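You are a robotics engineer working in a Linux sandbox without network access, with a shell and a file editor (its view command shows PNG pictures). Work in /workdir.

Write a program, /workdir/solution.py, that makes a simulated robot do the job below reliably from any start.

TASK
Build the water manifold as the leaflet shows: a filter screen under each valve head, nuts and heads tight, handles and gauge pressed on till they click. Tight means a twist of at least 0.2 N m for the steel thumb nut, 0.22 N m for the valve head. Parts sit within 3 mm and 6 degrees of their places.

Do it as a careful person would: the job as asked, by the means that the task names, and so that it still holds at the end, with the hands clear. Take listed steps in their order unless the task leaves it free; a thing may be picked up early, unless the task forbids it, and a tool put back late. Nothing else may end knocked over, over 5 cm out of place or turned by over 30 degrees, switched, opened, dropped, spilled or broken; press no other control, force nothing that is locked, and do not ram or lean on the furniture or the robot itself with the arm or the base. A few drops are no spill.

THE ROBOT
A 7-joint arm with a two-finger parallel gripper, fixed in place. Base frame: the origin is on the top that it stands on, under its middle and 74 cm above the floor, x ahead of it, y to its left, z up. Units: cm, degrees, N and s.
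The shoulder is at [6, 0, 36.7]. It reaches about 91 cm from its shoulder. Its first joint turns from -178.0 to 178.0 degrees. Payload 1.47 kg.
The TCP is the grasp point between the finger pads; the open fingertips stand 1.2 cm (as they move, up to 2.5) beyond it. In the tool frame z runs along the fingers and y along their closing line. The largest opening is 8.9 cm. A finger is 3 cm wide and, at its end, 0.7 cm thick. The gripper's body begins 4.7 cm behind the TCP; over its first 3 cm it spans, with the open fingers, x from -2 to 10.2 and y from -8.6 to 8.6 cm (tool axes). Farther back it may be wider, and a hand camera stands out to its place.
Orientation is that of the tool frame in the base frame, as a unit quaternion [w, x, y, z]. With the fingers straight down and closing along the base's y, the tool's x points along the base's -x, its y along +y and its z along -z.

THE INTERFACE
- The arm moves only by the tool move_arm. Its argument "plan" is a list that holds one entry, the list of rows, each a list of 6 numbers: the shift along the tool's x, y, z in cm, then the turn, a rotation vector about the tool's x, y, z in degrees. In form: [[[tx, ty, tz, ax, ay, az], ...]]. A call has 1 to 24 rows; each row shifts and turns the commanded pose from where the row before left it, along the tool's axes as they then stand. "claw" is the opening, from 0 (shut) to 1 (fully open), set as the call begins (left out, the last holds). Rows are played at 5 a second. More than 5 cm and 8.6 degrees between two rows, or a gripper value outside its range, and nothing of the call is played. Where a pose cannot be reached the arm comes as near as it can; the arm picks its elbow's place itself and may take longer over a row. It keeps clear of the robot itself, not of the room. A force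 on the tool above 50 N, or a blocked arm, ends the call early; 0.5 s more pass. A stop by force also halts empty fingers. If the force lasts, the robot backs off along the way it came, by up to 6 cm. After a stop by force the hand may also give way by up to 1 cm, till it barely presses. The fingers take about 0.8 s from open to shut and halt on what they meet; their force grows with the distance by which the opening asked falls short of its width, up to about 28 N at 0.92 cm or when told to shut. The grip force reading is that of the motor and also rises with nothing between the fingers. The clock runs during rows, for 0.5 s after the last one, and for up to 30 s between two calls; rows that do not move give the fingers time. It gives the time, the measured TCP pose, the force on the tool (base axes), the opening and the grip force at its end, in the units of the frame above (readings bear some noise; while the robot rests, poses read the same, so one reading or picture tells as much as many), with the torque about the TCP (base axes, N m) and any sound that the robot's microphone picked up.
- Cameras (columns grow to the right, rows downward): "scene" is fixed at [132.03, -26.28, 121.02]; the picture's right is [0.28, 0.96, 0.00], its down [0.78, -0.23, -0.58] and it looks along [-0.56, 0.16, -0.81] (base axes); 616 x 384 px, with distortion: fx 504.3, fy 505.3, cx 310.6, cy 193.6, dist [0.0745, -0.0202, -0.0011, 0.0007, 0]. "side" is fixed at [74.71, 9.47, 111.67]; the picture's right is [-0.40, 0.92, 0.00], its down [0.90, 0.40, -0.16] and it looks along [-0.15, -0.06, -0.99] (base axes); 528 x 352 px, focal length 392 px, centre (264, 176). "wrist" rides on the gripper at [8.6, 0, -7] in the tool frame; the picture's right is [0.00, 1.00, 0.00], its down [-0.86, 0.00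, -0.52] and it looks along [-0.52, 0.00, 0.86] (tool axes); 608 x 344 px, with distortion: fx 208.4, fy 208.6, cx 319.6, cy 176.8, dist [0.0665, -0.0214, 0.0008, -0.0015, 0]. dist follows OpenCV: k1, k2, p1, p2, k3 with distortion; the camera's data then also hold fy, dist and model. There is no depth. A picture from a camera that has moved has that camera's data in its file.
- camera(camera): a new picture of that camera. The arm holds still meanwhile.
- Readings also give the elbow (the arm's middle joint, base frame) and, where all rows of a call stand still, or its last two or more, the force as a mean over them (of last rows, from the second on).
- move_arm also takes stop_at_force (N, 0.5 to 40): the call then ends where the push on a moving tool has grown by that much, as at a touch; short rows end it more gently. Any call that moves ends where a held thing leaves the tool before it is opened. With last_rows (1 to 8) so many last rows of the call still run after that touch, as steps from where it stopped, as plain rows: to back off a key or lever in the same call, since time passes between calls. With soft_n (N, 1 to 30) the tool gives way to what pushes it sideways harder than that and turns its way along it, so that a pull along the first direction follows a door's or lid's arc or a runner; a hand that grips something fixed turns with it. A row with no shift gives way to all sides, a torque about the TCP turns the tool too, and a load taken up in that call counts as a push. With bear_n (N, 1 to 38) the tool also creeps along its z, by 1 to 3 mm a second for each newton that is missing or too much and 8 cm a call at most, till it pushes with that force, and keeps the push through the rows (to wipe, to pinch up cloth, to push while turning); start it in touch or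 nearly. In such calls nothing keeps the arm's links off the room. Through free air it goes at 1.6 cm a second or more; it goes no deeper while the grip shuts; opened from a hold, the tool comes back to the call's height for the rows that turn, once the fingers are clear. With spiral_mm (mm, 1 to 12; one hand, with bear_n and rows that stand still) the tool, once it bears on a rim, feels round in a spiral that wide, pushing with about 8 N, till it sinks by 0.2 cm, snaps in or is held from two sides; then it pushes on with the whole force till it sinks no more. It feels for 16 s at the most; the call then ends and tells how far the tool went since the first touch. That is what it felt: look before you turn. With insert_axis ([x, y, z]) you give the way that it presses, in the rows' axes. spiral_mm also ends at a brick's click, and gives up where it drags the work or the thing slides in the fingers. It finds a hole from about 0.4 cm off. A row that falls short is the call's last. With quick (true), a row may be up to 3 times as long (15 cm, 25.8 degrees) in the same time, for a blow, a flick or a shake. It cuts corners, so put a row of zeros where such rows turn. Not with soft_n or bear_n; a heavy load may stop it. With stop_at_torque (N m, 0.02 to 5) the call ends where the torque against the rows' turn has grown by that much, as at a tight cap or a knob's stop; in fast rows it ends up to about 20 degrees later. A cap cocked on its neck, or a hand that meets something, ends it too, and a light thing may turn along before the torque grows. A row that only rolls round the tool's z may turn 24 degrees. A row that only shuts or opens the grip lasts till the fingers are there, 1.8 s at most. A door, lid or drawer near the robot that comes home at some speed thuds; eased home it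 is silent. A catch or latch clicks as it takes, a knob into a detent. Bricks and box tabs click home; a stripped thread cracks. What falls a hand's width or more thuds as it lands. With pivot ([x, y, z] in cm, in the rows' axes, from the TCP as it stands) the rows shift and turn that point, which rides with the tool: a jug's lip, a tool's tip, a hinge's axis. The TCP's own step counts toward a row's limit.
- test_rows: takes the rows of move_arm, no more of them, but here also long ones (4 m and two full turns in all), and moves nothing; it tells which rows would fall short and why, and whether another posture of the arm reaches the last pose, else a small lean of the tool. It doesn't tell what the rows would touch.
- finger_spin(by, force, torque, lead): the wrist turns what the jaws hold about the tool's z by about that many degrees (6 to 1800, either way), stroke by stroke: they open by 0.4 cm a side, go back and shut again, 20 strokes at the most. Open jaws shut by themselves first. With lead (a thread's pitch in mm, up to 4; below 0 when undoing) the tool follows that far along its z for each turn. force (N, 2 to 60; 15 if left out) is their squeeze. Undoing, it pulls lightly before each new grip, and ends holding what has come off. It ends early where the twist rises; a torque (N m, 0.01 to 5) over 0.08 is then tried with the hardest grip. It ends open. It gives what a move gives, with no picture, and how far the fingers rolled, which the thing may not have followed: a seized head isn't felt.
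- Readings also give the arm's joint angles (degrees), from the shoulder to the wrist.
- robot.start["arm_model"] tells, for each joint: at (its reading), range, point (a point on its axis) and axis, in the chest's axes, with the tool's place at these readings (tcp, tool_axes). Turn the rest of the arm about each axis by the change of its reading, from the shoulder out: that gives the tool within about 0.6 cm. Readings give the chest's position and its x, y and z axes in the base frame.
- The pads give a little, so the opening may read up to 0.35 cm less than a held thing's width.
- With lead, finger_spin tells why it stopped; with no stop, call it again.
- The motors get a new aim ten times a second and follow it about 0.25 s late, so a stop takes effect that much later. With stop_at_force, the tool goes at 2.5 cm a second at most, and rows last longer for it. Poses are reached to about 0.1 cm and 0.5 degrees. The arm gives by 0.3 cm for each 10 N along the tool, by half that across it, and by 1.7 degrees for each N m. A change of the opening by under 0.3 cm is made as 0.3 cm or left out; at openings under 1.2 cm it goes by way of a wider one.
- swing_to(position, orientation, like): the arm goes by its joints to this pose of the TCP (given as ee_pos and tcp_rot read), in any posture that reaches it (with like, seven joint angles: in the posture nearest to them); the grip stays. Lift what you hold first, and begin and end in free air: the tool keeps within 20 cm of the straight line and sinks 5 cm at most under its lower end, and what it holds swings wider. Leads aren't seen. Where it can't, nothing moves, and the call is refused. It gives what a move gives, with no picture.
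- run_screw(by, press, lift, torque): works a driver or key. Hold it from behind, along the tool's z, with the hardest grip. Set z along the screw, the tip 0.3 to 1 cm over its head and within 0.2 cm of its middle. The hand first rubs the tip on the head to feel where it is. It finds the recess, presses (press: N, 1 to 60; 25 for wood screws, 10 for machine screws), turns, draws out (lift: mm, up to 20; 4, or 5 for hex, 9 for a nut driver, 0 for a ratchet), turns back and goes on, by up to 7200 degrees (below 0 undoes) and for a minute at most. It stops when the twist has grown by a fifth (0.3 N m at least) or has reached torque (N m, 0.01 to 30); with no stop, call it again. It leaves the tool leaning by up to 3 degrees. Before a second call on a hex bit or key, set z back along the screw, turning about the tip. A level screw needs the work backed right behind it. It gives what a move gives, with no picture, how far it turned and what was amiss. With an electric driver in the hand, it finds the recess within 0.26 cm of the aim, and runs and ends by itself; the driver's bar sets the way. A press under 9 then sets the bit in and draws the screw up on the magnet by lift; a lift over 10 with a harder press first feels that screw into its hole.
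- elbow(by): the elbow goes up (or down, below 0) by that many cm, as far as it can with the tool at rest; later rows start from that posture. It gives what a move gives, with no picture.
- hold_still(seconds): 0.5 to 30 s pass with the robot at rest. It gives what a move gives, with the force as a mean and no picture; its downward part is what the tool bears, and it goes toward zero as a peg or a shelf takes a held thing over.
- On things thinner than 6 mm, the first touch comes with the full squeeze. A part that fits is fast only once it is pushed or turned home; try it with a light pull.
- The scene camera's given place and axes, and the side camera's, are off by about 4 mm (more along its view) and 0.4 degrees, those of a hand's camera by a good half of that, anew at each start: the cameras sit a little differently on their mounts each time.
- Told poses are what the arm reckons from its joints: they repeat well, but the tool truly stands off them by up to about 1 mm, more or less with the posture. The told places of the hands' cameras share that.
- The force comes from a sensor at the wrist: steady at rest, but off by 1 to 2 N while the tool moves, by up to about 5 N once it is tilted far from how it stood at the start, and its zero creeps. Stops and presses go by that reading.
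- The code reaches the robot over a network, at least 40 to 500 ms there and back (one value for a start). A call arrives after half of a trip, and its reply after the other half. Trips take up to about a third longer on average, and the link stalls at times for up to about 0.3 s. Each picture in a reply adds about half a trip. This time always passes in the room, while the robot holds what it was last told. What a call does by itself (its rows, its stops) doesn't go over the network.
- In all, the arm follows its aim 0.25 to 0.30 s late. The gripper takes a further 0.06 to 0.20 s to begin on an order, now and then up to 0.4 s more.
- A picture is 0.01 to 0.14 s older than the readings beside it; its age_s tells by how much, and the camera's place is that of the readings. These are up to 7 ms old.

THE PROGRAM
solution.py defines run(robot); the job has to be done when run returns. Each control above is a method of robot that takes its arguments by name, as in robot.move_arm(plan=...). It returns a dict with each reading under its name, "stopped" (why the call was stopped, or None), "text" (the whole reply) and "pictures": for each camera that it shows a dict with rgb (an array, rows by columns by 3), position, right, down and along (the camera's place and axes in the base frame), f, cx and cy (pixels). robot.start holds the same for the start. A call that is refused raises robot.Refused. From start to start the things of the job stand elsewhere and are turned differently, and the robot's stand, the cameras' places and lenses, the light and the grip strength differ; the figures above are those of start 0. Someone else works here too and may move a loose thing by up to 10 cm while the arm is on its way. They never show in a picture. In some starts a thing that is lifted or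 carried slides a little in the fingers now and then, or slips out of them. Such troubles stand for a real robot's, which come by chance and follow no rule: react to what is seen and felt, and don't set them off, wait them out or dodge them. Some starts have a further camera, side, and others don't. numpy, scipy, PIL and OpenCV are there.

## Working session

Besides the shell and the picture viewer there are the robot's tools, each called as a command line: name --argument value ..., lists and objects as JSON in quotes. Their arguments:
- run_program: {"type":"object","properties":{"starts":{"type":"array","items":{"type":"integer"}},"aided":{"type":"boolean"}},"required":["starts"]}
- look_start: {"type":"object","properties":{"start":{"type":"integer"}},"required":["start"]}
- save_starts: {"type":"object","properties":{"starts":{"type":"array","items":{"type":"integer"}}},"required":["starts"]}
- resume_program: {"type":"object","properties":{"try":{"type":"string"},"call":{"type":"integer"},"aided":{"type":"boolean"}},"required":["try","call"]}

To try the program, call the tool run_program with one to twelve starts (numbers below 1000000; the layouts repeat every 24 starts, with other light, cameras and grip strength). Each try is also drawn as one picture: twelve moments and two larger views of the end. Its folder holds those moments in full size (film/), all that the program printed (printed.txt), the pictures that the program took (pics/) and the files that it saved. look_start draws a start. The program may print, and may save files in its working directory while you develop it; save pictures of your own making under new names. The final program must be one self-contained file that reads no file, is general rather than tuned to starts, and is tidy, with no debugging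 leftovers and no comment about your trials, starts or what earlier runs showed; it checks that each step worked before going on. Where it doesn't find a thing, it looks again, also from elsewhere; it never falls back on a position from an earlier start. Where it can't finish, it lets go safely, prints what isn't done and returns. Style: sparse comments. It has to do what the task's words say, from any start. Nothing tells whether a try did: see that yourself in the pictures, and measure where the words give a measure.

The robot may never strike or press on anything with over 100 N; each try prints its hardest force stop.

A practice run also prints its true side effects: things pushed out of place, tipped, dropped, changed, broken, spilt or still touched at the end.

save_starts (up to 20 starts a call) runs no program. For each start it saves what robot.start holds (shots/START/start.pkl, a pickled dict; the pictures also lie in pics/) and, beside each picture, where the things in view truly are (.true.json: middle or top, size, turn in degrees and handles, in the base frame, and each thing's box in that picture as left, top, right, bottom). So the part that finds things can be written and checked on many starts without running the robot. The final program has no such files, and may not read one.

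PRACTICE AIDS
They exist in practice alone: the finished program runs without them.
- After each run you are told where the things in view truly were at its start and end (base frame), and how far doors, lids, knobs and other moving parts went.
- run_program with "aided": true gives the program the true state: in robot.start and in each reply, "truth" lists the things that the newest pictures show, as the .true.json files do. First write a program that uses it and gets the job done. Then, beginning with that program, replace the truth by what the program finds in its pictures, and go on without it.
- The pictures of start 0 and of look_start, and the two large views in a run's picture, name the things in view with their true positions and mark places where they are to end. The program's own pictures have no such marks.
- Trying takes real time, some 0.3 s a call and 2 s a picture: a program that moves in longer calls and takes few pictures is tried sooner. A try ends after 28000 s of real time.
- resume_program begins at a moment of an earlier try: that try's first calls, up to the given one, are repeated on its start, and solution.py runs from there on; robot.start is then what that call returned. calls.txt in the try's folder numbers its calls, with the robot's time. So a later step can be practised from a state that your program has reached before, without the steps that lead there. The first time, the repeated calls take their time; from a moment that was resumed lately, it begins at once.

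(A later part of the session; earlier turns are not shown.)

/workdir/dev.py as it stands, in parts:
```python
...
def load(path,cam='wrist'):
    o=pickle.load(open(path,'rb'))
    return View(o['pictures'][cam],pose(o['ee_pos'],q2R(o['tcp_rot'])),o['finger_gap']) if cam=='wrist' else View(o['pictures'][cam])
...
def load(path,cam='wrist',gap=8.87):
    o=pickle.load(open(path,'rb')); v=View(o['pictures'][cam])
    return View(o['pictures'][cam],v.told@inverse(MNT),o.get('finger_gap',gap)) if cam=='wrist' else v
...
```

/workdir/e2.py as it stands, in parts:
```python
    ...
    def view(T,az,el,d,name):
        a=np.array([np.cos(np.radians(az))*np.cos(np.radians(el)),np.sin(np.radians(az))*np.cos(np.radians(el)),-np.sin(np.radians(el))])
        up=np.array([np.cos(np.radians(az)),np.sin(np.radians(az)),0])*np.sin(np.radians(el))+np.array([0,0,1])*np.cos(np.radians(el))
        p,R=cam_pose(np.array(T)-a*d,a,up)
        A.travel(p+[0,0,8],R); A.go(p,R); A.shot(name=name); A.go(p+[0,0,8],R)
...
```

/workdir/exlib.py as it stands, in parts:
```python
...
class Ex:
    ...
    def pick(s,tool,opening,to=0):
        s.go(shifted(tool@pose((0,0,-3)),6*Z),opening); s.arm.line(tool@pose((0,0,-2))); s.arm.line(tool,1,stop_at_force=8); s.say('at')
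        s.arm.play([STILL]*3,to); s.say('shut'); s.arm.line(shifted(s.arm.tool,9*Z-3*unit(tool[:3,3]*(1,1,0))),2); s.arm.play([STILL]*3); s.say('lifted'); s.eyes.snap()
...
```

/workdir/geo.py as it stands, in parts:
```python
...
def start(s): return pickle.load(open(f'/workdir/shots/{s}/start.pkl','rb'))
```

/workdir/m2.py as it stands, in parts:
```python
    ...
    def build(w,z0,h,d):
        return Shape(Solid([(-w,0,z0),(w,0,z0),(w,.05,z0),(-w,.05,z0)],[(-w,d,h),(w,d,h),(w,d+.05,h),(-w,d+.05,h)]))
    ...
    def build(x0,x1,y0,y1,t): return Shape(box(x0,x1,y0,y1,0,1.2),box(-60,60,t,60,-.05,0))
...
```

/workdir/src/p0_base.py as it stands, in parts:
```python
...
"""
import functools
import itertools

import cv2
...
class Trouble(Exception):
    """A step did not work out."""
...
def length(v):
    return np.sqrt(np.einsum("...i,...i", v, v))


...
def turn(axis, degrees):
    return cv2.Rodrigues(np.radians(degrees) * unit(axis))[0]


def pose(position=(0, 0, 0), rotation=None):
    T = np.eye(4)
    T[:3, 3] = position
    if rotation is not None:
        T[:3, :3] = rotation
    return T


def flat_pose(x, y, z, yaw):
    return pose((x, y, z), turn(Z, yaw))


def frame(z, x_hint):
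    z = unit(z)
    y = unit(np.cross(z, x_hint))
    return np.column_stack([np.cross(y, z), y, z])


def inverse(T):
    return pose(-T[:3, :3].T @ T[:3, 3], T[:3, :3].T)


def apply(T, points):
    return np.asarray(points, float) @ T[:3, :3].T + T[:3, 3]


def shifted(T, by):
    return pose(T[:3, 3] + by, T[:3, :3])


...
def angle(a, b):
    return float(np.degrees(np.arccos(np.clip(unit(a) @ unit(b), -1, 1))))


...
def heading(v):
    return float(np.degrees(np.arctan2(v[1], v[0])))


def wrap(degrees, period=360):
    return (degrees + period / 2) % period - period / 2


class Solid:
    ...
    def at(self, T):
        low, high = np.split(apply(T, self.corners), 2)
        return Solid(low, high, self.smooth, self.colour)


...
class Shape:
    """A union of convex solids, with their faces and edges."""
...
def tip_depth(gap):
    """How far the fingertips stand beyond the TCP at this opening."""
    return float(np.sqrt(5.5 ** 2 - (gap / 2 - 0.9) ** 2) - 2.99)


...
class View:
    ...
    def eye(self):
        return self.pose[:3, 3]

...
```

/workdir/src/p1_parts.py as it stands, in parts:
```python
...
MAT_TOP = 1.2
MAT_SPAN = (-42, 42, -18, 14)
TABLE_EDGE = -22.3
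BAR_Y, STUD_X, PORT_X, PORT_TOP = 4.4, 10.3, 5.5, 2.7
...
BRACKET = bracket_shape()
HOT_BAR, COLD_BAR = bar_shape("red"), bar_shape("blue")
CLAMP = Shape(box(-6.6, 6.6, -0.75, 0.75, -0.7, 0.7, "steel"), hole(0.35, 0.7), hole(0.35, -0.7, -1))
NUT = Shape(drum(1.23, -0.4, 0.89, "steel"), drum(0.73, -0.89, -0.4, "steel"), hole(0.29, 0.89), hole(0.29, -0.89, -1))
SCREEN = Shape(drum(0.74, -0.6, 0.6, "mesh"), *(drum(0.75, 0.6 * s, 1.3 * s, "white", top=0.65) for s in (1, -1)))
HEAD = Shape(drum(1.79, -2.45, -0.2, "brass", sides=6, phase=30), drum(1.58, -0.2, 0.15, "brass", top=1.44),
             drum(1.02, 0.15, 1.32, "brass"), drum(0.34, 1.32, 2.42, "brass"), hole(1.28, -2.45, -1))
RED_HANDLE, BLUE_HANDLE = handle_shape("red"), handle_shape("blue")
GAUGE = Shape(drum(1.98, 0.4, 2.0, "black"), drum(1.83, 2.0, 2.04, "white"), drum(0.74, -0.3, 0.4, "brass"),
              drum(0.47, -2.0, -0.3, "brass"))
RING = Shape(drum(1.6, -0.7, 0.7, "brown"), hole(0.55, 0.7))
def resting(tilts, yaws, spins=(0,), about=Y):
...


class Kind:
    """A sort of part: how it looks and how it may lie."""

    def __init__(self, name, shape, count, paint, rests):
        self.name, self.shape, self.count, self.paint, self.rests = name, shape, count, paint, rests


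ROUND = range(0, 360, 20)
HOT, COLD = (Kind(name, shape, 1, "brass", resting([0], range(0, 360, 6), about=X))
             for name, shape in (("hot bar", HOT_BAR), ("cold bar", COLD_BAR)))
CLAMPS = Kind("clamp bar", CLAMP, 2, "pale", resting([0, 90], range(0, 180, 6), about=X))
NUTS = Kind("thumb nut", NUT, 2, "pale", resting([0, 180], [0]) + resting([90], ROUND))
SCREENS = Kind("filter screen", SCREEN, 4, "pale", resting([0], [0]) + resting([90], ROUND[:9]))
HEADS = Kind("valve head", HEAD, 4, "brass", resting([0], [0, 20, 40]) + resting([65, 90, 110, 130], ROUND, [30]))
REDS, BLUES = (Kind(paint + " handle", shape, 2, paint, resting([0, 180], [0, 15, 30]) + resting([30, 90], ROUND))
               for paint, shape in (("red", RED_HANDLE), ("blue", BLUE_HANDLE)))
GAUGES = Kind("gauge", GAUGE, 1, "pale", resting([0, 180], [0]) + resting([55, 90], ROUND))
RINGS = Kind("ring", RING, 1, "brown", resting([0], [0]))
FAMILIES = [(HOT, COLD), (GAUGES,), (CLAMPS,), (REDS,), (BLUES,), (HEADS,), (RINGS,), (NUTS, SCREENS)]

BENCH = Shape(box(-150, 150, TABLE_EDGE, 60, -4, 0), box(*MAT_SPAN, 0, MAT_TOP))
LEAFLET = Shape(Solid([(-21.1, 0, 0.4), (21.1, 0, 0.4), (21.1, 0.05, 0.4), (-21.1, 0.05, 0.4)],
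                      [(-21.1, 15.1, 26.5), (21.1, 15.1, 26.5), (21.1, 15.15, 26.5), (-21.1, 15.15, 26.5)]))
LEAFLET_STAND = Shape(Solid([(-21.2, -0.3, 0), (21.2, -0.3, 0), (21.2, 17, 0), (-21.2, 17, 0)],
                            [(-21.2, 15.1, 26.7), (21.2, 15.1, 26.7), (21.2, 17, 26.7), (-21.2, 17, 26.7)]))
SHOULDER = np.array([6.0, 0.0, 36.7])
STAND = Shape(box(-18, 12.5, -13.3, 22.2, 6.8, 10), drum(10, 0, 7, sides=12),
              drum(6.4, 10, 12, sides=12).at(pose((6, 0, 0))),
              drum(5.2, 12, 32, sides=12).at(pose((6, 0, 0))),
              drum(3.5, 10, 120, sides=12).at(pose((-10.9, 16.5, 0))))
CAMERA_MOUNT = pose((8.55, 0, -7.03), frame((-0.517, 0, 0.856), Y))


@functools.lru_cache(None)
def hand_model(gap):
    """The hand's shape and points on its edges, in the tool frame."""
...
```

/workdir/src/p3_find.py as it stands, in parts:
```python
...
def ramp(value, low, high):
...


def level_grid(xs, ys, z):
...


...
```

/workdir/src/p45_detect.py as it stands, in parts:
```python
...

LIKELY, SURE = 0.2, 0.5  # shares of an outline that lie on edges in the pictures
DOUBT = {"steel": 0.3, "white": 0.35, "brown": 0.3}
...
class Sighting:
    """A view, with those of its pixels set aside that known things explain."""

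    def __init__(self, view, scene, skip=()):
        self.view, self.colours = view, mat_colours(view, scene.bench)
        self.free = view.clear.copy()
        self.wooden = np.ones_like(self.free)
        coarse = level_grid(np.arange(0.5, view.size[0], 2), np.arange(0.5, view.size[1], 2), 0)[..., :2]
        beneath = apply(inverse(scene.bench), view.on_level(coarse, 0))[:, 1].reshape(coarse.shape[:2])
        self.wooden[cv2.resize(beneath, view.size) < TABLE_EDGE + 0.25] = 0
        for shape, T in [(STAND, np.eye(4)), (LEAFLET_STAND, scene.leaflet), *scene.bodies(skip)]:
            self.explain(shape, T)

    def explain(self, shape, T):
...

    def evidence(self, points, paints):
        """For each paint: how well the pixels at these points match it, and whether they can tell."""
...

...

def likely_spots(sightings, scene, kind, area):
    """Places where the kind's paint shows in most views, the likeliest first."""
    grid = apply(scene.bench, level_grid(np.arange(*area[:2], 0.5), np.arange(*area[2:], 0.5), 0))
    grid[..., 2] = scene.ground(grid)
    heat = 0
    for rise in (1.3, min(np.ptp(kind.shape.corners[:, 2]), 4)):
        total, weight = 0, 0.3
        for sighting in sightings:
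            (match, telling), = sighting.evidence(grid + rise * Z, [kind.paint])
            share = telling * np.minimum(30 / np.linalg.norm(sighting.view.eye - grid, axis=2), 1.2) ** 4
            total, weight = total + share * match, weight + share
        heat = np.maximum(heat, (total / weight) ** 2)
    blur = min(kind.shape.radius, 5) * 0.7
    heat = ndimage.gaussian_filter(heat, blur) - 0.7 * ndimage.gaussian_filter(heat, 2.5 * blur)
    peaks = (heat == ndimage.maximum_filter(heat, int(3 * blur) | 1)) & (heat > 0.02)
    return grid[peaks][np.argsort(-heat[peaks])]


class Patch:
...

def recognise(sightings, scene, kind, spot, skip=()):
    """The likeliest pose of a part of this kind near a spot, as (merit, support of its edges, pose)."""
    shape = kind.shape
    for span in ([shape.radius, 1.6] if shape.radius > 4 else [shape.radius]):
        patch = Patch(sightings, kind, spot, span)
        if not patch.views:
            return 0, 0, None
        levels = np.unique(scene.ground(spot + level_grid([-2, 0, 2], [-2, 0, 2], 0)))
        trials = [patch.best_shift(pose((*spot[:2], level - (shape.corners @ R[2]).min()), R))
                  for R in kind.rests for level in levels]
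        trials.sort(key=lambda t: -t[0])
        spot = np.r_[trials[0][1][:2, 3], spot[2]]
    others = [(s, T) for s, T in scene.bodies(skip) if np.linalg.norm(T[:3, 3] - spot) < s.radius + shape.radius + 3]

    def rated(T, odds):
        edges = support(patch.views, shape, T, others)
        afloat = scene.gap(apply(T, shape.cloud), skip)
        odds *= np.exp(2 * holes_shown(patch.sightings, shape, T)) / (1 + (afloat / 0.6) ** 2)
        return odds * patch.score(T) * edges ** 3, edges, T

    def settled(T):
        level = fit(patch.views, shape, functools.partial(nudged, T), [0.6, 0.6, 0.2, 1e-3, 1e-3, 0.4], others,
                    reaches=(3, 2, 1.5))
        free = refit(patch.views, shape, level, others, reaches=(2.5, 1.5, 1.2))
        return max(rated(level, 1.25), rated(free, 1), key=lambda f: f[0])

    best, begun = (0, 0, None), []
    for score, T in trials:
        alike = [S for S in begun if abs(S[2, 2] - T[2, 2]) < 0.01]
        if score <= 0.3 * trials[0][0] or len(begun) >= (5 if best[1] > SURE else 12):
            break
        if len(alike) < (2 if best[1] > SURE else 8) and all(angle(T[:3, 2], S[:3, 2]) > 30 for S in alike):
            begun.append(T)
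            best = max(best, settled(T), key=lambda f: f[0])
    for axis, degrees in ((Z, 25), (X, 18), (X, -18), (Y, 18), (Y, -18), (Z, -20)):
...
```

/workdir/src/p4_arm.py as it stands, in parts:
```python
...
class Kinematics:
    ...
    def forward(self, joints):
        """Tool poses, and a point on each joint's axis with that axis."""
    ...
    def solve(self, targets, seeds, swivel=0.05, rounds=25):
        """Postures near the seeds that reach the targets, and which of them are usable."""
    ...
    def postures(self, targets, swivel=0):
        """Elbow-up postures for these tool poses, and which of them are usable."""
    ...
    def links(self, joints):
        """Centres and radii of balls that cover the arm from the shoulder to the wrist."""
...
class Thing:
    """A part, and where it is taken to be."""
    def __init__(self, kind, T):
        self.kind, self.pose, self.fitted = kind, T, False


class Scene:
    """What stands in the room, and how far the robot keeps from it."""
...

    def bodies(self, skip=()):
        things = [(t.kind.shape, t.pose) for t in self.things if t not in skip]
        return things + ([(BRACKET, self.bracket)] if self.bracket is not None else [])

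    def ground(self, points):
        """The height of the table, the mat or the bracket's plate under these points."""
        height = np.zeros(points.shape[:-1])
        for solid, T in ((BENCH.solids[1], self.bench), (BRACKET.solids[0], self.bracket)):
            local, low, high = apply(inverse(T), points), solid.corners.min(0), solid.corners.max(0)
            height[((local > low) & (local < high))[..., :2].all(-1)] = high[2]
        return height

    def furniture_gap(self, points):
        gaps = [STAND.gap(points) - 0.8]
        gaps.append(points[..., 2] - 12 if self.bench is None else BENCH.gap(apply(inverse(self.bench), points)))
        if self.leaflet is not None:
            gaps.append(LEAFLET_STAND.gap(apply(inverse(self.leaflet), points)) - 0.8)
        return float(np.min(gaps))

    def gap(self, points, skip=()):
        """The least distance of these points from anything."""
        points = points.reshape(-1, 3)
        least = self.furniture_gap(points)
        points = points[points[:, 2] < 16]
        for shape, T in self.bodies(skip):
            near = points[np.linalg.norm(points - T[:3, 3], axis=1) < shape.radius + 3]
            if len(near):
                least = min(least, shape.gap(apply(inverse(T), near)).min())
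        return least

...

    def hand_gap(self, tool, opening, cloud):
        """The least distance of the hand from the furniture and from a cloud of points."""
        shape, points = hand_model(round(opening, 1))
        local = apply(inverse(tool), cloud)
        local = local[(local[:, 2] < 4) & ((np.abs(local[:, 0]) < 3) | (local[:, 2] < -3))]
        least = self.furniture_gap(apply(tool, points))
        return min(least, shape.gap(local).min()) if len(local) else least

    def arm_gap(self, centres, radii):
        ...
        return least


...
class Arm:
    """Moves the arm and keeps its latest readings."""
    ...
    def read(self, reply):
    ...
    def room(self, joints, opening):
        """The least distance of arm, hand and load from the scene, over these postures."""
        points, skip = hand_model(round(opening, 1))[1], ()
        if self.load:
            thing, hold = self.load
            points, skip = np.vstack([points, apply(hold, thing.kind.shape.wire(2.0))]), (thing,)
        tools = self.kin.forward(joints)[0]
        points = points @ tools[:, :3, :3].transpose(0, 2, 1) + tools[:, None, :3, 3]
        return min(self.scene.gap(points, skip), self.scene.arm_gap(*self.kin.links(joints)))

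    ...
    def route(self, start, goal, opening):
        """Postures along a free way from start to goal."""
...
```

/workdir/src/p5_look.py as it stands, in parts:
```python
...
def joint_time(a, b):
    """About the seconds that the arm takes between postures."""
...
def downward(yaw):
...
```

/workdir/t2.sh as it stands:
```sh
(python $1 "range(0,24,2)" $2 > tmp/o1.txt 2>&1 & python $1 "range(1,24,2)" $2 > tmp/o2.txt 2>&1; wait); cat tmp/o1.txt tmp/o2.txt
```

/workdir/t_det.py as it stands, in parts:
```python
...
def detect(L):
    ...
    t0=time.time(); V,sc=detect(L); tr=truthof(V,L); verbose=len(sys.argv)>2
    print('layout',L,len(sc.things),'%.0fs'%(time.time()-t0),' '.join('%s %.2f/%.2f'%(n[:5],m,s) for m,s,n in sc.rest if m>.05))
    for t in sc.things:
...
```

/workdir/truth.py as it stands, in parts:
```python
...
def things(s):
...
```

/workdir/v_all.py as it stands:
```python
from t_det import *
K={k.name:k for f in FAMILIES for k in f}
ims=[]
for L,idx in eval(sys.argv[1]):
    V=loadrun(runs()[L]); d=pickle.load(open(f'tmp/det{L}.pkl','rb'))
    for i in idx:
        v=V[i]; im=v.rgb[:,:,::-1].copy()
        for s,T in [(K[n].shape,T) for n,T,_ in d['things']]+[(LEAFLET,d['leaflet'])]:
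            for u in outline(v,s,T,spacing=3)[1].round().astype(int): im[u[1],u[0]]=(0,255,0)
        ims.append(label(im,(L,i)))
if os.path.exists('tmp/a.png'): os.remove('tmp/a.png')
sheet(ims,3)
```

```bash
cd /workdir && python - <<'E'
p='src/p45_detect.py'; s=open(p).read()
a=s.index("    best, begun")
s=s[:a]+'''    best, begun = NOTHING, []
    for score, T in trials:
        alike = [S for S in begun if np.allclose(S[2], T[2], atol=0.01)]
        sure = best.support > SURE
        if score <= 0.3 * trials[0][0] or len(begun) >= (5 if sure or best.support < LIKELY else 12):
            break
        if len(alike) < (2 if sure else 8) and all(angle(T[:3, 2], S[:3, 2]) > 30 for S in alike):
            begun.append(T)
            best = max(best, settled(T), key=merit)
    tilt = 18 if shape.radius < 4 else 8
    for axis, degrees in ((Y, tilt), (Y, -tilt), (X, tilt), (X, -tilt), (Z, 1.4 * tilt)):
        if best.support > LIKELY and (best.support < SURE or len(levels) > 1):
            best = max(best, settled(best.pose @ pose(rotation=turn(axis, degrees))), key=merit)
    return best


WORK_AREA = (-66, 60, TABLE_EDGE - 1, 28)


def find_missing(views, scene, families=FAMILIES, area=WORK_AREA):
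    """Adds to the scene those parts that it lacks and the views show."""
    sightings = [Sighting(v, scene) for v in views]
    for family in families:
        tried = {}
        while wanted := [k for k in family if len(scene.of(k)) < k.count]:
            best = NOTHING
            for spot in likely_spots(sightings, scene, wanted[0], area)[:8]:
                if tuple(spot) not in tried:
                    tried[tuple(spot)] = [recognise(sightings, scene, k, spot) for k in wanted]
                best = max(best, *(m for m in tried[tuple(spot)] if m.kind in wanted), NOTHING, key=merit)
                if best.support > SURE:
                    break
            if best.support < LIKELY:
                break
            scene.things.append(Thing(best.kind, best.pose))
            scene.things[-1].info = best.merit, best.support, []  #DEV
            for sighting in sightings:
                sighting.explain(best.kind.shape, best.pose)
            tried = {s: m for s, m in tried.items() if length(s - best.pose[:3, 3]) > 3 * best.kind.shape.radius}
'''
s=s.replace("DOUBT = ",'''Match = collections.namedtuple("Match", "merit support kind pose")
NOTHING = Match(0, 0, None, None)
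merit = operator.attrgetter("merit")
DOUBT = ''')
s=s.replace("return 0, 0, None","return NOTHING").replace("return odds * patch.score(T) * edges ** 3, edges, T","return Match(odds * patch.score(T) * edges ** 3, edges, kind, T)").replace("key=lambda f: f[0])","key=merit)")
s=s.replace("near a spot, as (merit, support of its edges, pose).","near a spot.")
s=s.replace("level_grid([-2, 0, 2], [-2, 0, 2], 0)","level_grid(*[np.linspace(-1, 1, 3) * min(shape.radius + 0.5, 4)] * 2, 0)")
s=s.replace("LIKELY, SURE = 0.2, 0.5","LIKELY, SURE = 0.22, 0.48")
open(p,'w').write(s)
p='src/p0_base.py'; s=open(p).read()
s=s.replace("import functools\nimport itertools\n","import collections\nimport functools\nimport itertools\nimport operator\n")
open(p,'w').write(s)
p='src/p4_arm.py'; s=open(p).read()
s=s.replace("    def bodies(self","""    def of(self, kind):
        return [t for t in self.things if t.kind is kind]

    def bodies(self""")
open(p,'w').write(s)
p='t_det.py'; s=open(p).read()
s=s.replace("' '.join('%s %.2f/%.2f'%(n[:5],m,s) for m,s,n in sc.rest if m>.05)","[(t.kind.name,round(t.info[1],2)) for t in sc.things if t.info[1]<.4]").replace("(.75 if","(.9 if")
open(p,'w').write(s)
E
sh t2.sh t_det.py
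```

```text
layout 0 20 43s []
layout 2 16 19s []
layout 4 20 36s []
layout 6 20 38s []
layout 8 20 26s []
   blue handle [43.3  3.1  1.2] tilt 22 merit 0.50/0.54 [] BAD
layout 10 20 22s []
layout 12 20 20s []
layout 14 20 23s []
layout 16 20 28s []
layout 18 20 38s []
layout 20 20 20s []
layout 22 20 24s []
layout 1 20 24s [('valve head', 0.38)]
layout 3 20 17s []
layout 5 19 28s []
layout 7 20 25s []
layout 9 20 19s []
layout 11 20 67s []
layout 13 20 39s [('valve head', 0.38)]
layout 15 20 30s []
   clamp bar [-42.4 -11.8   1.7] tilt 86 merit 0.51/0.51 [] clamp bar err 0.09 10 BAD
layout 17 20 25s []
layout 19 20 30s []
layout 21 20 25s []
layout 23 20 40s []
   gauge [ 10.5 -13.4   2.6] tilt 55 merit 0.71/0.53 [] BAD
```

```bash
cd /workdir && python t_det.py [5] v | tail -8; python v_det.py "[(15,[(-42.4,-11.8)]),(5,[(-13.9,-20.1)])]" hole
```

```text
   valve head [ 29.7 -21.2   1.6] tilt 90 merit 0.60/0.51 [] valve head err 0.15 90 
   valve head [39.8 -4.5  2.8] tilt 90 merit 0.44/0.47 [] valve head err 0.15 90 
   ring [  7.  -14.8   1.9] tilt 0 merit 1.77/0.63 [] 
   thumb nut [-28.2 -17.8   2.1] tilt 0 merit 0.89/0.57 [] steel thumb nut err 0.18 0 
   filter screen [33.9 -5.8  2.5] tilt 0 merit 0.34/0.62 [] filter screen err 0.19 0 
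   filter screen [ -2.4 -14.6   2.5] tilt 0 merit 0.36/0.61 [] filter screen err 0.22 0 
   filter screen [16.9 -5.9  2.5] tilt 0 merit 0.37/0.64 [] filter screen err 0.15 0 
   filter screen [31.6 -2.   2.5] tilt 0 merit 0.29/0.60 [] filter screen err 0.15 0 
```

View /workdir/tmp/a.png

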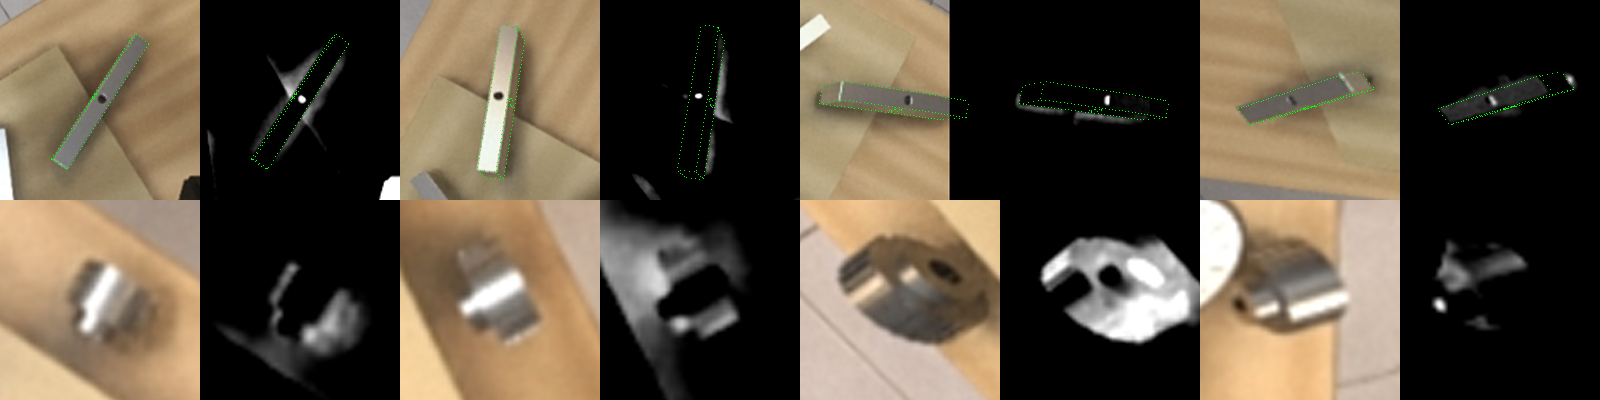

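```bash
cd /workdir && python - <<'E'
p='src/p1_parts.py'; s=open(p).read()
s=s.replace("resting([0, 90], range(0, 180, 6), about=X))","resting([0, 90], range(0, 180, 6), about=X) + resting([10], range(0, 360, 6)))")
open(p,'w').write(s)
from t_det import *
V,sc=detect(5); S=[Sighting(v,sc) for v in V]
print(apply(inverse(sc.bench),likely_spots(S,sc,NUTS,WORK_AREA)).round(1))
print(recognise(S,sc,NUTS,apply(sc.bench,(-13.9,-20.1,0)))[:2])
p=apply(sc.bench,(-13.9,-20.1,0))
for s in S: print([np.round(s.evidence((p+z*Z)[None,None],['pale']),1).ravel().tolist() for z in (1.3,1.8,2.3)],round(length(s.view.eye-p)))
E
```

```text
[[-14.  -20.3   0. ]
 [ 13.5   1.7   1.2]
 [ 11.5   8.2   1.7]
 [ 13.5   4.7   1.2]
 [ 37.5   6.2   1.2]
 [-29.5   7.7   1.2]
 [-24.5   3.7   1.2]]
(np.float64(0.02049263641024826), 0.20108082089687204)
[[1.0, 1.0], [1.0, 1.0], [1.0, 1.0]] 48
[[1.0, 1.0], [1.0, 1.0], [1.0, 0.0]] 34
[[1.0, 0.0], [1.0, 0.0], [1.0, 0.0]] 29
[[1.0, 1.0], [1.0, 1.0], [1.0, 1.0]] 36
[[0.5, 0.0], [0.5, 0.0], [0.5, 0.0]] 53
[[0.0, 0.0], [0.0, 0.0], [0.0, 0.0]] 64
[[1.0, 0.0], [1.0, 0.0], [1.0, 0.0]] 62
[[0.800000011920929, 0.0], [0.800000011920929, 0.0], [1.0, 0.0]] 45
[[1.0, 1.0], [1.0, 1.0], [1.0, 1.0]] 32
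[[1.0, 1.0], [1.0, 1.0], [1.0, 1.0]] 30
[[0.5, 1.0], [1.0, 1.0], [1.0, 1.0]] 39
[[0.0, 0.0], [0.0, 0.0], [0.0, 0.0]] 46
[[1.0, 1.0], [1.0, 0.0], [1.0, 0.0]] 42
```

```bash
cd /workdir && python - <<'E'
p='src/p1_parts.py'; s=open(p).read()
a=s.index("class Kind:"); b=s.index("FAMILIES =")
s=s[:a]+'''class Kind:
    """A sort of part.

    paint and rests: its telling colour and the ways it may lie.
    width and band: its width in the jaws and the span of its z that they may hold.
    floor: the lowest z of the part that the fingertips may reach at its seat.
    heights: its height where it would meet the seat's rim, where it is entered, and where it is home.
    """

    def __init__(self, name, shape, count, paint, rests, width=0, band=(), floor=0, heights=(0, 0, 0), thread=None):
        self.name, self.shape, self.count, self.paint, self.rests = name, shape, count, paint, rests
        self.width, self.band, self.floor, self.thread = width, band, floor, thread
        self.rim, self.entered, self.home = heights
        self.long = shape.radius > 4


Thread = collections.namedtuple("Thread", "lead torque")
ROUND, FINE = range(0, 360, 20), range(0, 360, 6)
HOT, COLD = (Kind(name, shape, 1, "brass", resting([0], FINE), 2.6, (-0.7, 0.55), -1.7, (5.9, 4.1, 4.1))
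             for name, shape in (("hot bar", HOT_BAR), ("cold bar", COLD_BAR)))
CLAMPS = Kind("clamp bar", CLAMP, 2, "pale", resting([0, 90], FINE[:30], about=X) + resting([10], FINE),
              1.5, (-0.5, 0.7), -1.2, (8.4, 6.1, 6.1))
NUTS = Kind("thumb nut", NUT, 2, "pale", resting([0, 180], [0]) + resting([90], ROUND),
            2.4, (-0.4, 0.89), -0.65, (8.6, 8.3, 7.7), Thread(1.0, 0.28))
SCREENS = Kind("filter screen", SCREEN, 4, "pale", resting([0], [0]) + resting([90], ROUND[:9]),
               1.5, (0.2, 1.3), -0.8, (8.1, 6.7, 6.7))
HEADS = Kind("valve head", HEAD, 4, "brass", resting([0], ROUND[:3]) + resting([65, 90, 110, 130], ROUND, [30]),
             3.6, (-1.7, -0.2), -2.2, (9.25, 8.95, 8.2), Thread(2.0, 0.31))
REDS, BLUES = (Kind(paint + " handle", shape, 2, paint, resting([0, 180], [0, 15, 30]) + resting([30, 90], ROUND),
                    3.7, (-0.4, 0.9), -1.6, (11.5, 10.6, 10.5))
               for paint, shape in (("red", RED_HANDLE), ("blue", BLUE_HANDLE)))
GAUGES = Kind("gauge", GAUGE, 1, "pale", resting([0, 180], [0]) + resting([55, 90], ROUND),
              3.9, (0.4, 2.0), -1.0, (8.8, 7.58, 7.35))
RINGS = Kind("ring", RING, 1, "brown", resting([0], [0]))
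'''+s[b:]
open(p,'w').write(s)

p='src/p45_detect.py'; s=open(p).read()
s=s.replace("if shape.radius > 4 else","if kind.long else").replace("18 if shape.radius < 4 else 8","8 if kind.long else 18")
s=s.replace("    others = [(s, T) for s, T in scene.bodies(skip) if np.linalg.norm(T[:3, 3] - spot) < s.radius + shape.radius + 3]\n","    others = scene.near(spot, shape.radius + 3)\n")
s=s.replace("def recognise(sightings, scene, kind, spot, skip=()):","def recognise(sightings, scene, kind, spot):").replace("scene.gap(apply(T, shape.cloud), skip)","scene.gap(apply(T, shape.cloud))")
s=s.replace("def __init__(self, view, scene, skip=()):","def __init__(self, view, scene):").replace("*scene.bodies(skip)]","*scene.bodies()]")
s=s.replace("def find_missing(views, scene, families=FAMILIES, area=WORK_AREA):","def find_missing(views, scene, families=FAMILIES, least=LIKELY, tries=8):")
s=s.replace("    sightings = [Sighting(v, scene) for v in views]\n    for family in families:","    families = [f for f in families if any(len(scene.of(k)) < k.count for k in f)]\n    sightings = [Sighting(v, scene) for v in views if families]\n    for family in families:")
s=s.replace("likely_spots(sightings, scene, wanted[0], area)[:8]","likely_spots(sightings, scene, wanted[0])[:tries]").replace("if best.support < LIKELY:\n                break","if best.support < least:\n                break")
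s=s.replace("def likely_spots(sightings, scene, kind, area):","def likely_spots(sightings, scene, kind):").replace("np.arange(*area[:2], 0.5), np.arange(*area[2:], 0.5)","np.arange(-70, 64, 0.5), np.arange(TABLE_EDGE - 1, 36, 0.5)")
s=s.replace("WORK_AREA = (-66, 60, TABLE_EDGE - 1, 28)\n\n\n","")
open(p,'w').write(s)

p='src/p4_arm.py'; s=open(p).read()
s=s.replace("self.kind, self.pose, self.fitted = kind, T, False","self.kind, self.pose, self.fitted, self.failures = kind, T, False, 0")
s=s.replace("    def ground(self",'''    def near(self, point, reach, skip=()):
        return [(shape, T) for shape, T in self.bodies(skip) if length(T[:3, 3] - point) < shape.radius + reach]

    def assembly(self, point):
        """The bracket and what is fitted to it, as far as they lie near a point, in the bracket's frame."""
        bodies = [(BRACKET, self.bracket)] + [(t.kind.shape, t.pose) for t in self.things if t.fitted]
        return Shape(*(s.at(inverse(self.bracket) @ T) for shape, T in bodies for s in shape.solids
                       if not s.smooth or length(apply(T, s.corners) - point).min() < 9))

    def move_bracket(self, T):
        for thing in self.things:
            if thing.fitted:
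                thing.pose = T @ inverse(self.bracket) @ thing.pose
        self.bracket = T

    def ground(self''')
s=s.replace('''    def hand_gap(self, tool, opening, cloud):
        """The least distance of the hand from the furniture and from a cloud of points."""
        shape, points = hand_model(round(opening, 1))
        local = apply(inverse(tool), cloud)
        local = local[(local[:, 2] < 4) & ((np.abs(local[:, 0]) < 3) | (local[:, 2] < -3))]
        least = self.furniture_gap(apply(tool, points))
        return min(least, shape.gap(local).min()) if len(local) else least
''','''    def hand_gap(self, tool, opening, cloud):
        """The hand's least distance from a cloud of points and, but for its fingertips, from the furniture."""
        shape, points = hand_model(round(opening, 1))
        local = apply(inverse(tool), cloud)
        local = local[(local[:, 2] < 4) & ((np.abs(local[:, 0]) < 3) | (local[:, 2] < -3))]
        least = self.furniture_gap(apply(tool, points[points[:, 2] < 0])) - 0.3
        return min(least, shape.gap(local).min()) if len(local) else least
''')
s=s.replace('''    def furniture_gap(self, points):
        gaps''','''    def furniture_gaps(self, points):
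        gaps''').replace("        return float(np.min(gaps))","        return np.min(gaps, 0)").replace("self.furniture_gap(points)","self.furniture_gaps(points).min()").replace("self.furniture_gap(apply(tool, points[points[:, 2] < 0]))","self.furniture_gaps(apply(tool, points[points[:, 2] < 0])).min()")
s=s.replace("""        tools = self.kin.forward(joints)[0]
        points = points @ tools[:, :3, :3].transpose(0, 2, 1) + tools[:, None, :3, 3]
""","""        points = apply_each(self.kin.forward(joints)[0], points)
""")
open(p,'w').write(s)
p='src/p0_base.py'; s=open(p).read()
s=s.replace("def shifted(",'''def apply_each(poses, points):
    return points @ np.swapaxes(poses[..., :3, :3], -1, -2) + poses[..., None, :3, 3]


def shifted(''')
open(p,'w').write(s)
E
cat > src/p6_grasp.py <<'E'


# ---------------------------------------------------------------- choosing grips and places

ABOVE = 5.0
PITCHES = np.arange(-112.5, 113, 7.5)
YAWS = range(0, 360, 15)
Grasp = collections.namedtuple("Grasp", "cost tool hold opening joints goal")
Placing = collections.namedtuple("Placing", "cost pose joints")
Goal = collections.namedtuple("Goal", "cost poses floor final")


def fingertips(*openings):
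    return np.array([(x, side * (gap / 2 + y), tip_depth(gap))
                     for gap in openings for x in (-1.5, -0.5, 0.5, 1.5) for side in (-1, 1) for y in (0, 0.7)])


@functools.lru_cache(None)
def pad_grips(kind):
    """Tool poses in the part's frame that close along its y, a row for each pitch, and how poor each hold is."""
    low, high = kind.band
    tip = tip_depth(kind.width)
    offsets = list(itertools.product(np.linspace(-1.5, 1.5, 13), np.arange(-0.4, 1.3, 0.1)))
    grips = np.array([[pose((low + high) / 2 * Z, turn(Y, pitch) @ downward(0)) @ pose((across, 0, depth - tip))
                       for across, depth in offsets] for pitch in PITCHES])
    band = apply_each(np.linalg.inv(grips), np.outer(np.linspace(low, high, 20), Z))
    cover = ramp(np.minimum(1.5 - np.abs(band[..., 0]), tip - band[..., 2]), 0, 0.15).mean(-1)
    costs = 4 * (1 - cover) ** 1.5 + np.abs(offsets) @ (0.4, 0.1)
    return grips, np.where(cover * (high - low) > 0.45, costs, np.inf)


def stances(thing):
    """Ways to set the jaws: (the part's pose once they have shut, the grip's place on the part, cost)."""
    T, kind = thing.pose, thing.kind
    if kind.long:
        slides = {0: 0, 2: 0.5, 4.5: 1.5} if kind is CLAMPS else {0: 0, 1: 2.5, 2: 6}
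        return [(T @ pose(rotation=turn(X, roll)), flat_pose(way * x, 0, 0, spin), cost + (roll / 11) ** 2)
                for roll in (0, -8, 8, -16, 16, -24, 24) for spin in (0, 180)
                for x, cost in slides.items() for way in ((1, -1) if x else (1,))]
    level = heading(T[2, :2]) if abs(T[2, 2]) < 0.98 else 0
    ends = [T, T @ pose(rotation=turn(Z, level) @ turn(Y, 180) @ turn(Z, -level))] if kind is SCREENS else [T]
    on_corners = kind is HEADS and T[2, 2] > 0.98
    return [(end, flat_pose(0, 0, 0, level + spin), on_corners * abs(wrap(spin, 60)) / 6)
            for end in ends for spin in YAWS]


def awkwardness(joints):
    joints = np.abs(joints)
    return joints[:, 4] / 70 + ramp(joints[:, 6], 135, 170) + 1.5 * ramp(-joints[:, 3], -55, -33)


def tightness(gap):
    return np.inf if gap < 0.08 else 4 * max(0, 0.8 - gap) ** 2 + 0.3 * max(0, 2 - gap)


class Planner:
    """Chooses how to take a part so that it can also be put where it has to go."""

    def __init__(self, arm, scene):
        self.arm, self.kin, self.scene = arm, arm.kin, scene

    def postures_above(self, tools):
        """Postures a little above these tool poses, and their costs; infinite where either is out of reach."""
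        joints, usable = self.kin.postures(tools)
        above, reached = self.kin.solve(pose(ABOVE * Z) @ tools, joints, rounds=8)
        return above, np.where(usable & reached & (np.abs(above - joints).max(1) < 30), awkwardness(joints), np.inf)

    def crowding(self, tool, joints, opening, cloud):
        gap = min(self.scene.hand_gap(shifted(tool, up * Z), opening, cloud) for up in (0, 1.5, ABOVE))
        return tightness(min(gap, self.scene.arm_gap(*self.kin.links(joints)) - 1))

    def placing(self, thing, hold, goal, start):
        """The best of the goal's poses for a part that is held so; None if none will do."""
        kind = thing.kind
        spin = np.eye(4) if kind.long else flat_pose(0, 0, 0, 90 - heading(hold[1, :2]))
        poses = goal.poses @ spin
        tools = poses @ inverse(hold)
        joints, costs = self.postures_above(tools)
        costs += joint_time(joints, start) / 5 + ramp(tools[:, 2, 2], -1, 0) * 2
        if goal.final and kind.thread:
            costs += np.abs(joints[:, 6] + 50) / 25
        best = None
        for i in np.argsort(costs):
            if costs[i] >= (best.cost if best else np.inf):
                break
            cloud = self.scene.cloud(poses[i, :3, 3], (thing,))
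            cost = costs[i] + self.crowding(tools[i], joints[i], kind.width + 1.4, cloud)
            if cost < (best.cost if best else np.inf):
                best = Placing(cost, poses[i], joints[i])
        return best

    def seat_goal(self, kind, seat):
        yaws = YAWS if not kind.long else (0, 180) if kind is CLAMPS else (0,)
        height = kind.rim - 0.35 if kind is SCREENS else kind.entered
        return Goal(0, np.array([seat @ flat_pose(0, 0, height, yaw) for yaw in yaws]), kind.floor, True)

    def free_spots(self, thing):
        """Bare places on the mat that the arm reaches with ease."""
        spots = level_grid(np.arange(MAT_SPAN[0] + 5, MAT_SPAN[1] - 4.9, 1.5),
                           np.arange(MAT_SPAN[2] + 5, MAT_SPAN[3] - 3.9, 1.5), MAT_TOP).reshape(-1, 3)
        inset = np.minimum(MAT_SPAN[1] - np.abs(spots[:, 0]), 2 * (spots[:, 1] - MAT_SPAN[2]))
        spots = apply(self.scene.bench, spots)
        bodies = self.scene.bodies((thing,)) + [(LEAFLET_STAND, self.scene.leaflet)]
        room = np.min([shape.gap(apply(inverse(T), spots + 0.4 * Z)) for shape, T in bodies], 0)
        room = np.minimum(room, inset + 2) - thing.kind.shape.radius
        reach = length((spots - SHOULDER)[:, :2])
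        costs = (12 * ramp(-room, -6, 0) ** 2 + 10 * ramp(np.abs(reach - 50), 8, 22) ** 2
                 + length(spots - thing.pose[:3, 3]) / 40 + 50 * (room < 0.5))
        chosen = []
        for i in np.argsort(costs)[:150]:
            if all(length(spots[i] - spot) > 7 for spot in chosen) and costs[i] < costs.min() + 4:
                chosen.append(spots[i])
        return chosen[:2]

    def rest_goal(self, thing, tilts, cost):
        """Poses on the bare mat with the part's axis tilted by one of these angles."""
        shape = thing.kind.shape
        poses = [pose(spot - (shape.corners @ R[2]).min() * Z, R)
                 for spot in self.free_spots(thing) for R in resting(tilts, YAWS)]
        poses = [T for T in poses if self.scene.gap(apply(T, shape.cloud) + 0.6 * Z, (thing,)) > 0.5]
        return Goal(cost, np.array(poses).reshape(-1, 4, 4), None, False)

    def grasp(self, thing, goal):
        """The best grasp with which the part can be brought to one of the goal's poses; None if there is none."""
        kind = thing.kind
        if not len(goal.poses):
            return None
        grips, poor = pad_grips(kind)
        tips = apply_each(grips, fingertips(kind.width, kind.width + 1.6))
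        if goal.final:
            poor = np.where(tips[..., 2].min(-1) >= goal.floor, poor, np.inf)
        else:
            lowest = np.max([apply(T, tips)[..., 2].min(-1) for T in goal.poses[[0, -1]]], 0)
            poor = poor + np.where(lowest > MAT_TOP + 0.1, 1.5 * ramp(MAT_TOP - lowest, -0.3, -0.1), np.inf)
        if goal.final and kind.thread:
            poor = np.where((PITCHES == 0)[:, None] & (np.abs(grips[..., 0, 3]) < 0.01), poor, np.inf)
        options = []
        for T, place, cost in stances(thing):
            for row in np.flatnonzero(((T @ place @ grips[:, 0])[:, 2, 2] < -0.36) & np.isfinite(poor).any(1)):
                cells = np.flatnonzero(np.isfinite(poor[row]))
                clear = self.scene.furniture_gaps(apply(T @ place, tips[row, cells])).min(-1)
                costs = poor[row, cells] + np.where(clear > 0.1, 1.2 * ramp(-clear, -0.3, -0.1), np.inf)
                if np.isfinite(costs.min()):
                    grip = place @ grips[row, cells[costs.argmin()]]
                    options.append((cost + costs.min() + abs(PITCHES[row]) / 90, T @ grip, inverse(grip)))
        return self.best_grasp(thing, goal, *map(np.array, zip(*options))) if options else None

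    def best_grasp(self, thing, goal, costs, tools, holds):
        joints, awkward = self.postures_above(tools)
        costs = costs + awkward + 2 * ramp(tools[:, 2, 2], -1, 0) + 4 * np.abs(tools[:, 2, 1])
        cloud = self.scene.cloud(thing.pose[:3, 3], (thing,))
        picks = []
        for i in np.argsort(costs):
            if np.isinf(costs[i]) or len(picks) >= 60:
                break
            openings = ((thing.kind.width + spare, cost) for spare, cost in ((2.4, 0), (1.6, 0.3), (1.0, 1.2), (0.6, 3)))
            cost, opening = min((cost + self.crowding(tools[i], joints[i], gap, cloud), gap) for gap, cost in openings)
            if np.isfinite(cost):
                picks.append(Grasp(costs[i] + cost, tools[i], holds[i], opening, joints[i], goal))
        placed = ((pick, self.placing(thing, pick.hold, goal, pick.joints)) for pick in sorted(picks, key=cost_of))
        whole = (pick._replace(cost=pick.cost + placing.cost + goal.cost) for pick, placing in placed if placing)
        return min(itertools.islice(whole, 8), key=cost_of, default=None)

    def plan(self, thing, seat):
        """A grasp that takes the part to its seat, or else to a better pose on the mat."""
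        grasp = self.grasp(thing, self.seat_goal(thing.kind, seat))
        if grasp is None or grasp.cost > 12:
            by_mat = self.grasp(thing, self.rest_goal(thing, [0], 4))
            grasp = min(filter(None, (grasp, by_mat)), key=cost_of, default=None)
        if not thing.kind.long and (grasp is None or grasp.cost > 18):
            lying = self.grasp(thing, self.rest_goal(thing, [90, -90], 10))
            grasp = min(filter(None, (grasp, lying)), key=cost_of, default=None)
        if grasp is None:
            raise Trouble(f"the {thing.kind.name} can't be gripped where it lies")
        return grasp


cost_of = operator.attrgetter("cost")
E
cat > t_plan.py <<'E'
from t_det import *
K={k.name:k for f in FAMILIES for k in f}
class R: pass
SEATS=[(HOT,0,BAR_Y),(COLD,0,-BAR_Y)]+[(k,x,0) for k in(CLAMPS,NUTS) for x in(STUD_X,-STUD_X)]+[(k,x,y) for k in(SCREENS,HEADS) for y in(BAR_Y,-BAR_Y) for x in(PORT_X,-PORT_X)]+[(k,x,y) for k,y in((REDS,BAR_Y),(BLUES,-BAR_Y)) for x in(PORT_X,-PORT_X)]+[(GAUGES,0,-BAR_Y)]
def world(L):
    d=pickle.load(open(f'tmp/det{L}.pkl','rb')); sc=Scene(); sc.bench=sc.bracket=d['bench']; sc.leaflet=d['leaflet']; sc.things=[Thing(K[n],T) for n,T,_ in d['things']]
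    r=R(); r.start=pickle.load(open(f'shots/{L}/start.pkl','rb')); arm=Arm(r,sc); return sc,arm,Planner(arm,sc)
if __name__=='__main__':
  for L in eval(sys.argv[1]):
    sc,arm,pl=world(L); t0=time.time(); out=[]; n=0
    for kind,x,y in SEATS:
        seat=sc.bracket@flat_pose(x,y,0,90*(kind is CLAMPS))
        c=sorted([t for t in sc.of(kind) if not t.fitted],key=lambda t:length(t.pose[:3,3]))
        if not c: continue
        t=c[0]
        for st in range(4):
            s='%s r%.0f t%.0f'%(kind.name,length((t.pose[:3,3]-SHOULDER)[:2]),angle(t.pose[:3,2],Z)); n+=1
            try: g=pl.plan(t,seat)
            except Trouble as e: out.append(s+' NONE'); break
            p=pl.placing(t,g.hold,g.goal,g.joints); arm.load=(t,g.hold); ok=arm.route(g.joints,p.joints,kind.width) is not None; arm.load=None
            if g.cost-g.goal.cost>float(sys.argv[2]) or not ok or g.goal.cost>5: out.append(s+' c%.1f g%d tilt%.0f/%.0f roll%.0f op%.1f'%(g.cost-g.goal.cost,g.goal.cost,angle(g.tool[:3,2],-Z),angle((p.pose@inverse(g.hold))[:3,2],-Z),90-angle(g.tool[:3,1],Z),g.opening-kind.width)+' NOROUTE'*(not ok))
            t.pose=p.pose
            if g.goal.final: break
        t.pose=seat@pose((0,0,kind.home)); t.fitted=True
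    print(L,n,'%.0fs'%(time.time()-t0),' | '.join(out))
E
python t_det.py [15]; python t_plan.py [8] 0 | tr '|' '\n'
```

```text
layout 15 20 31s []
8 26 38s hot bar r62 t0 c0.4 g0 tilt0/0 roll-0 op2.4 
 cold bar r68 t0 c1.1 g0 tilt0/0 roll-0 op2.4 
 clamp bar r74 t0 c4.9 g0 tilt15/15 roll-0 op1.0 
 clamp bar r77 t0 c3.4 g0 tilt22/23 roll-0 op2.4 
 thumb nut r66 t180 c5.9 g10 tilt68/23 roll0 op2.4 
 thumb nut r58 t90 c7.2 g4 tilt23/68 roll0 op2.4 
 thumb nut r60 t0 c1.0 g0 tilt0/0 roll0 op2.4 
 thumb nut r66 t0 c0.6 g0 tilt0/0 roll-0 op2.4 
 filter screen r30 t0 c0.7 g0 tilt0/0 roll-0 op2.4 
 filter screen r40 t0 c0.9 g0 tilt0/0 roll-0 op2.4 
 filter screen r49 t0 c0.6 g0 tilt0/0 roll0 op2.4 
 filter screen r48 t0 c0.6 g0 tilt0/0 roll0 op2.4 
 valve head r33 t90 c5.1 g4 tilt37/52 roll-0 op2.4 
 valve head r58 t0 c1.2 g0 tilt0/0 roll0 op2.4 
 valve head r41 t90 c3.9 g4 tilt38/53 roll0 op2.4 
 valve head r42 t0 c0.9 g0 tilt0/0 roll0 op2.4 
 valve head r40 t90 c3.7 g4 tilt52/38 roll-0 op2.4 
 valve head r42 t0 c1.3 g0 tilt0/0 roll0 op2.4 
 valve head r45 t108 c1.8 g10 tilt3/15 roll-0 op2.4 
 valve head r46 t90 c3.5 g4 tilt45/45 roll-0 op2.4 
 valve head r46 t0 c1.1 g0 tilt0/0 roll0 op2.4 
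 red handle r25 t0 c0.6 g0 tilt0/0 roll-0 op2.4 
 red handle r29 t0 c0.5 g0 tilt0/0 roll0 op2.4 
 blue handle r20 t0 c1.1 g0 tilt15/15 roll-0 op2.4 
 blue handle r34 t22 c1.7 g0 tilt1/23 roll0 op2.4 
 gauge r50 t0 c0.5 g0 tilt0/0 roll0 op2.4
```

```bash
cd /workdir && sh t2.sh t_plan.py 6.5 | sed 's/filter //g; s/valve //g; s/thumb //g; s/ roll-\?0 / /g; s/ op2.4//g'
```

```text
0 24 37s head r33 t110 c10.8 g4 tilt42/68 | head r36 t90 c2.2 g10 tilt0/0 | head r63 t90 c10.1 g4 tilt27/68 roll-15
2 20 22s head r61 t110 c8.9 g4 tilt66/45 roll-14 | head r71 t90 c2.4 g10 tilt8/7 | blue handle r79 t0 c6.9 g0 tilt45/45 op1.6
4 25 31s nut r60 t90 c8.7 g4 tilt22/68 | head r21 t90 c2.5 g10 tilt8/8 NOROUTE | head r32 t90 c8.0 g4 tilt23/68
6 24 31s head r37 t90 c1.5 g10 tilt0/0
8 26 33s nut r66 t180 c5.9 g10 tilt68/23 | nut r58 t90 c7.2 g4 tilt23/68 | head r45 t108 c1.8 g10 tilt3/15
10 23 29s 
12 24 33s head r46 t90 c1.1 g10 tilt0/0
14 26 34s nut r60 t90 c7.6 g4 tilt23/68 | nut r75 t90 c3.1 g10 tilt15/0 roll15 | nut r59 t90 c7.4 g4 tilt23/68 | head r45 t90 c6.9 g4 tilt23/68
16 25 33s head r29 t90 c1.8 g10 tilt0/0 | head r53 t127 c1.9 g10 tilt29/8
18 23 29s head r28 t90 c7.3 g4 tilt40/52 roll-15 | head r28 t90 c5.6 g4 tilt37/52 NOROUTE
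20 24 30s head r42 t110 c1.9 g10 tilt5/15 | head r54 t110 c10.4 g4 tilt45/68 roll14
22 24 32s screen r25 t90 c7.1 g4 tilt30/60 NOROUTE
1 22 31s clamp bar r84 t15 c10.9 g0 tilt32/30 roll27 | head r15 t130 NONE
3 25 32s screen r40 t90 c6.5 g0 tilt60/30 | head r32 t90 c10.0 g4 tilt47/45 roll15 | head r55 t132 c2.1 g10 tilt19/22
5 24 31s clamp bar r83 t5 c12.2 g4 tilt41/30 roll29 | head r53 t90 c7.4 g4 tilt45/45 | head r60 t90 c7.9 g4 tilt45/45
7 25 37s head r35 t90 c1.7 g10 tilt0/0 | head r65 t90 c1.0 g10 tilt0/0 | head r65 t90 c1.0 g10 tilt0/0 | head r65 t90 c1.0 g10 tilt0/0
9 24 30s 
11 23 29s head r20 t90 c1.7 g10 tilt15/15 | head r31 t90 c7.0 g4 tilt27/68 roll15
13 24 32s head r46 t106 c1.5 g10 tilt8/8
15 23 30s 
17 24 31s 
19 24 30s head r32 t90 c11.3 g4 tilt40/52 roll15 | head r37 t110 c2.3 g10 tilt3/23
21 25 33s clamp bar r81 t0 c11.0 g0 tilt34/30 roll-16 | nut r67 t89 c1.4 g10 tilt1/0 | nut r60 t90 c7.3 g4 tilt30/60 | head r50 t90 c7.7 g4 tilt61/30 roll15 | head r61 t90 c6.9 g4 tilt30/60
23 23 27s 
```

```bash
cd /workdir && python v_all.py "[(1,[4,5,6]),(1,[10,11]),(4,[5])]"; python - <<'E'
from t_plan import *
for L in (1,4):
    sc,arm,pl=world(L)
    for t in sc.of(HEADS)+sc.of(CLAMPS): print(L,t.kind.name,t.pose[:3,3].round(1),t.pose[:3,2].round(2),t.pose[:3,0].round(2))
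E
```

```text
1 valve head [17.4  9.6  1.8] [-0.49 -0.59 -0.64] [ 0.74  0.1  -0.66]
1 valve head [23.4 45.9  1.5] [-0.17  0.92 -0.34] [-0.44 -0.38 -0.81]
1 valve head [33.8 35.7  2.8] [-0.78 -0.62 -0.  ] [ 0.31 -0.39 -0.87]
1 valve head [39.5 31.3  2.8] [ 0.57 -0.82  0.  ] [ 0.41  0.28 -0.87]
1 clamp bar [ 80.1 -17.4   2. ] [0.03 0.11 0.99] [-0.95  0.32 -0.01]
1 clamp bar [ 88.6 -14.1   2. ] [-0.1  -0.24  0.97] [-0.43  0.89  0.17]
4 valve head [17.4 33.1  2.9] [ 0.37 -0.93 -0.  ] [ 0.46  0.19 -0.87]
4 valve head [29.3 41.   2.8] [0.92 0.39 0.  ] [-0.2   0.46 -0.87]
4 valve head [27.2  2.1  2.8] [-0.95 -0.3   0.  ] [ 0.15 -0.48 -0.87]
4 valve head [37.7 -6.7  2.8] [ 0.84  0.54 -0.  ] [-0.27  0.42 -0.87]
4 clamp bar [ 74.2 -15.4   1.8] [ 0. -0.  1.] [-0.75  0.67  0.  ]
4 clamp bar [ 81.6 -13.7   1.9] [-0.06 -0.    1.  ] [-0.28  0.96 -0.01]
```

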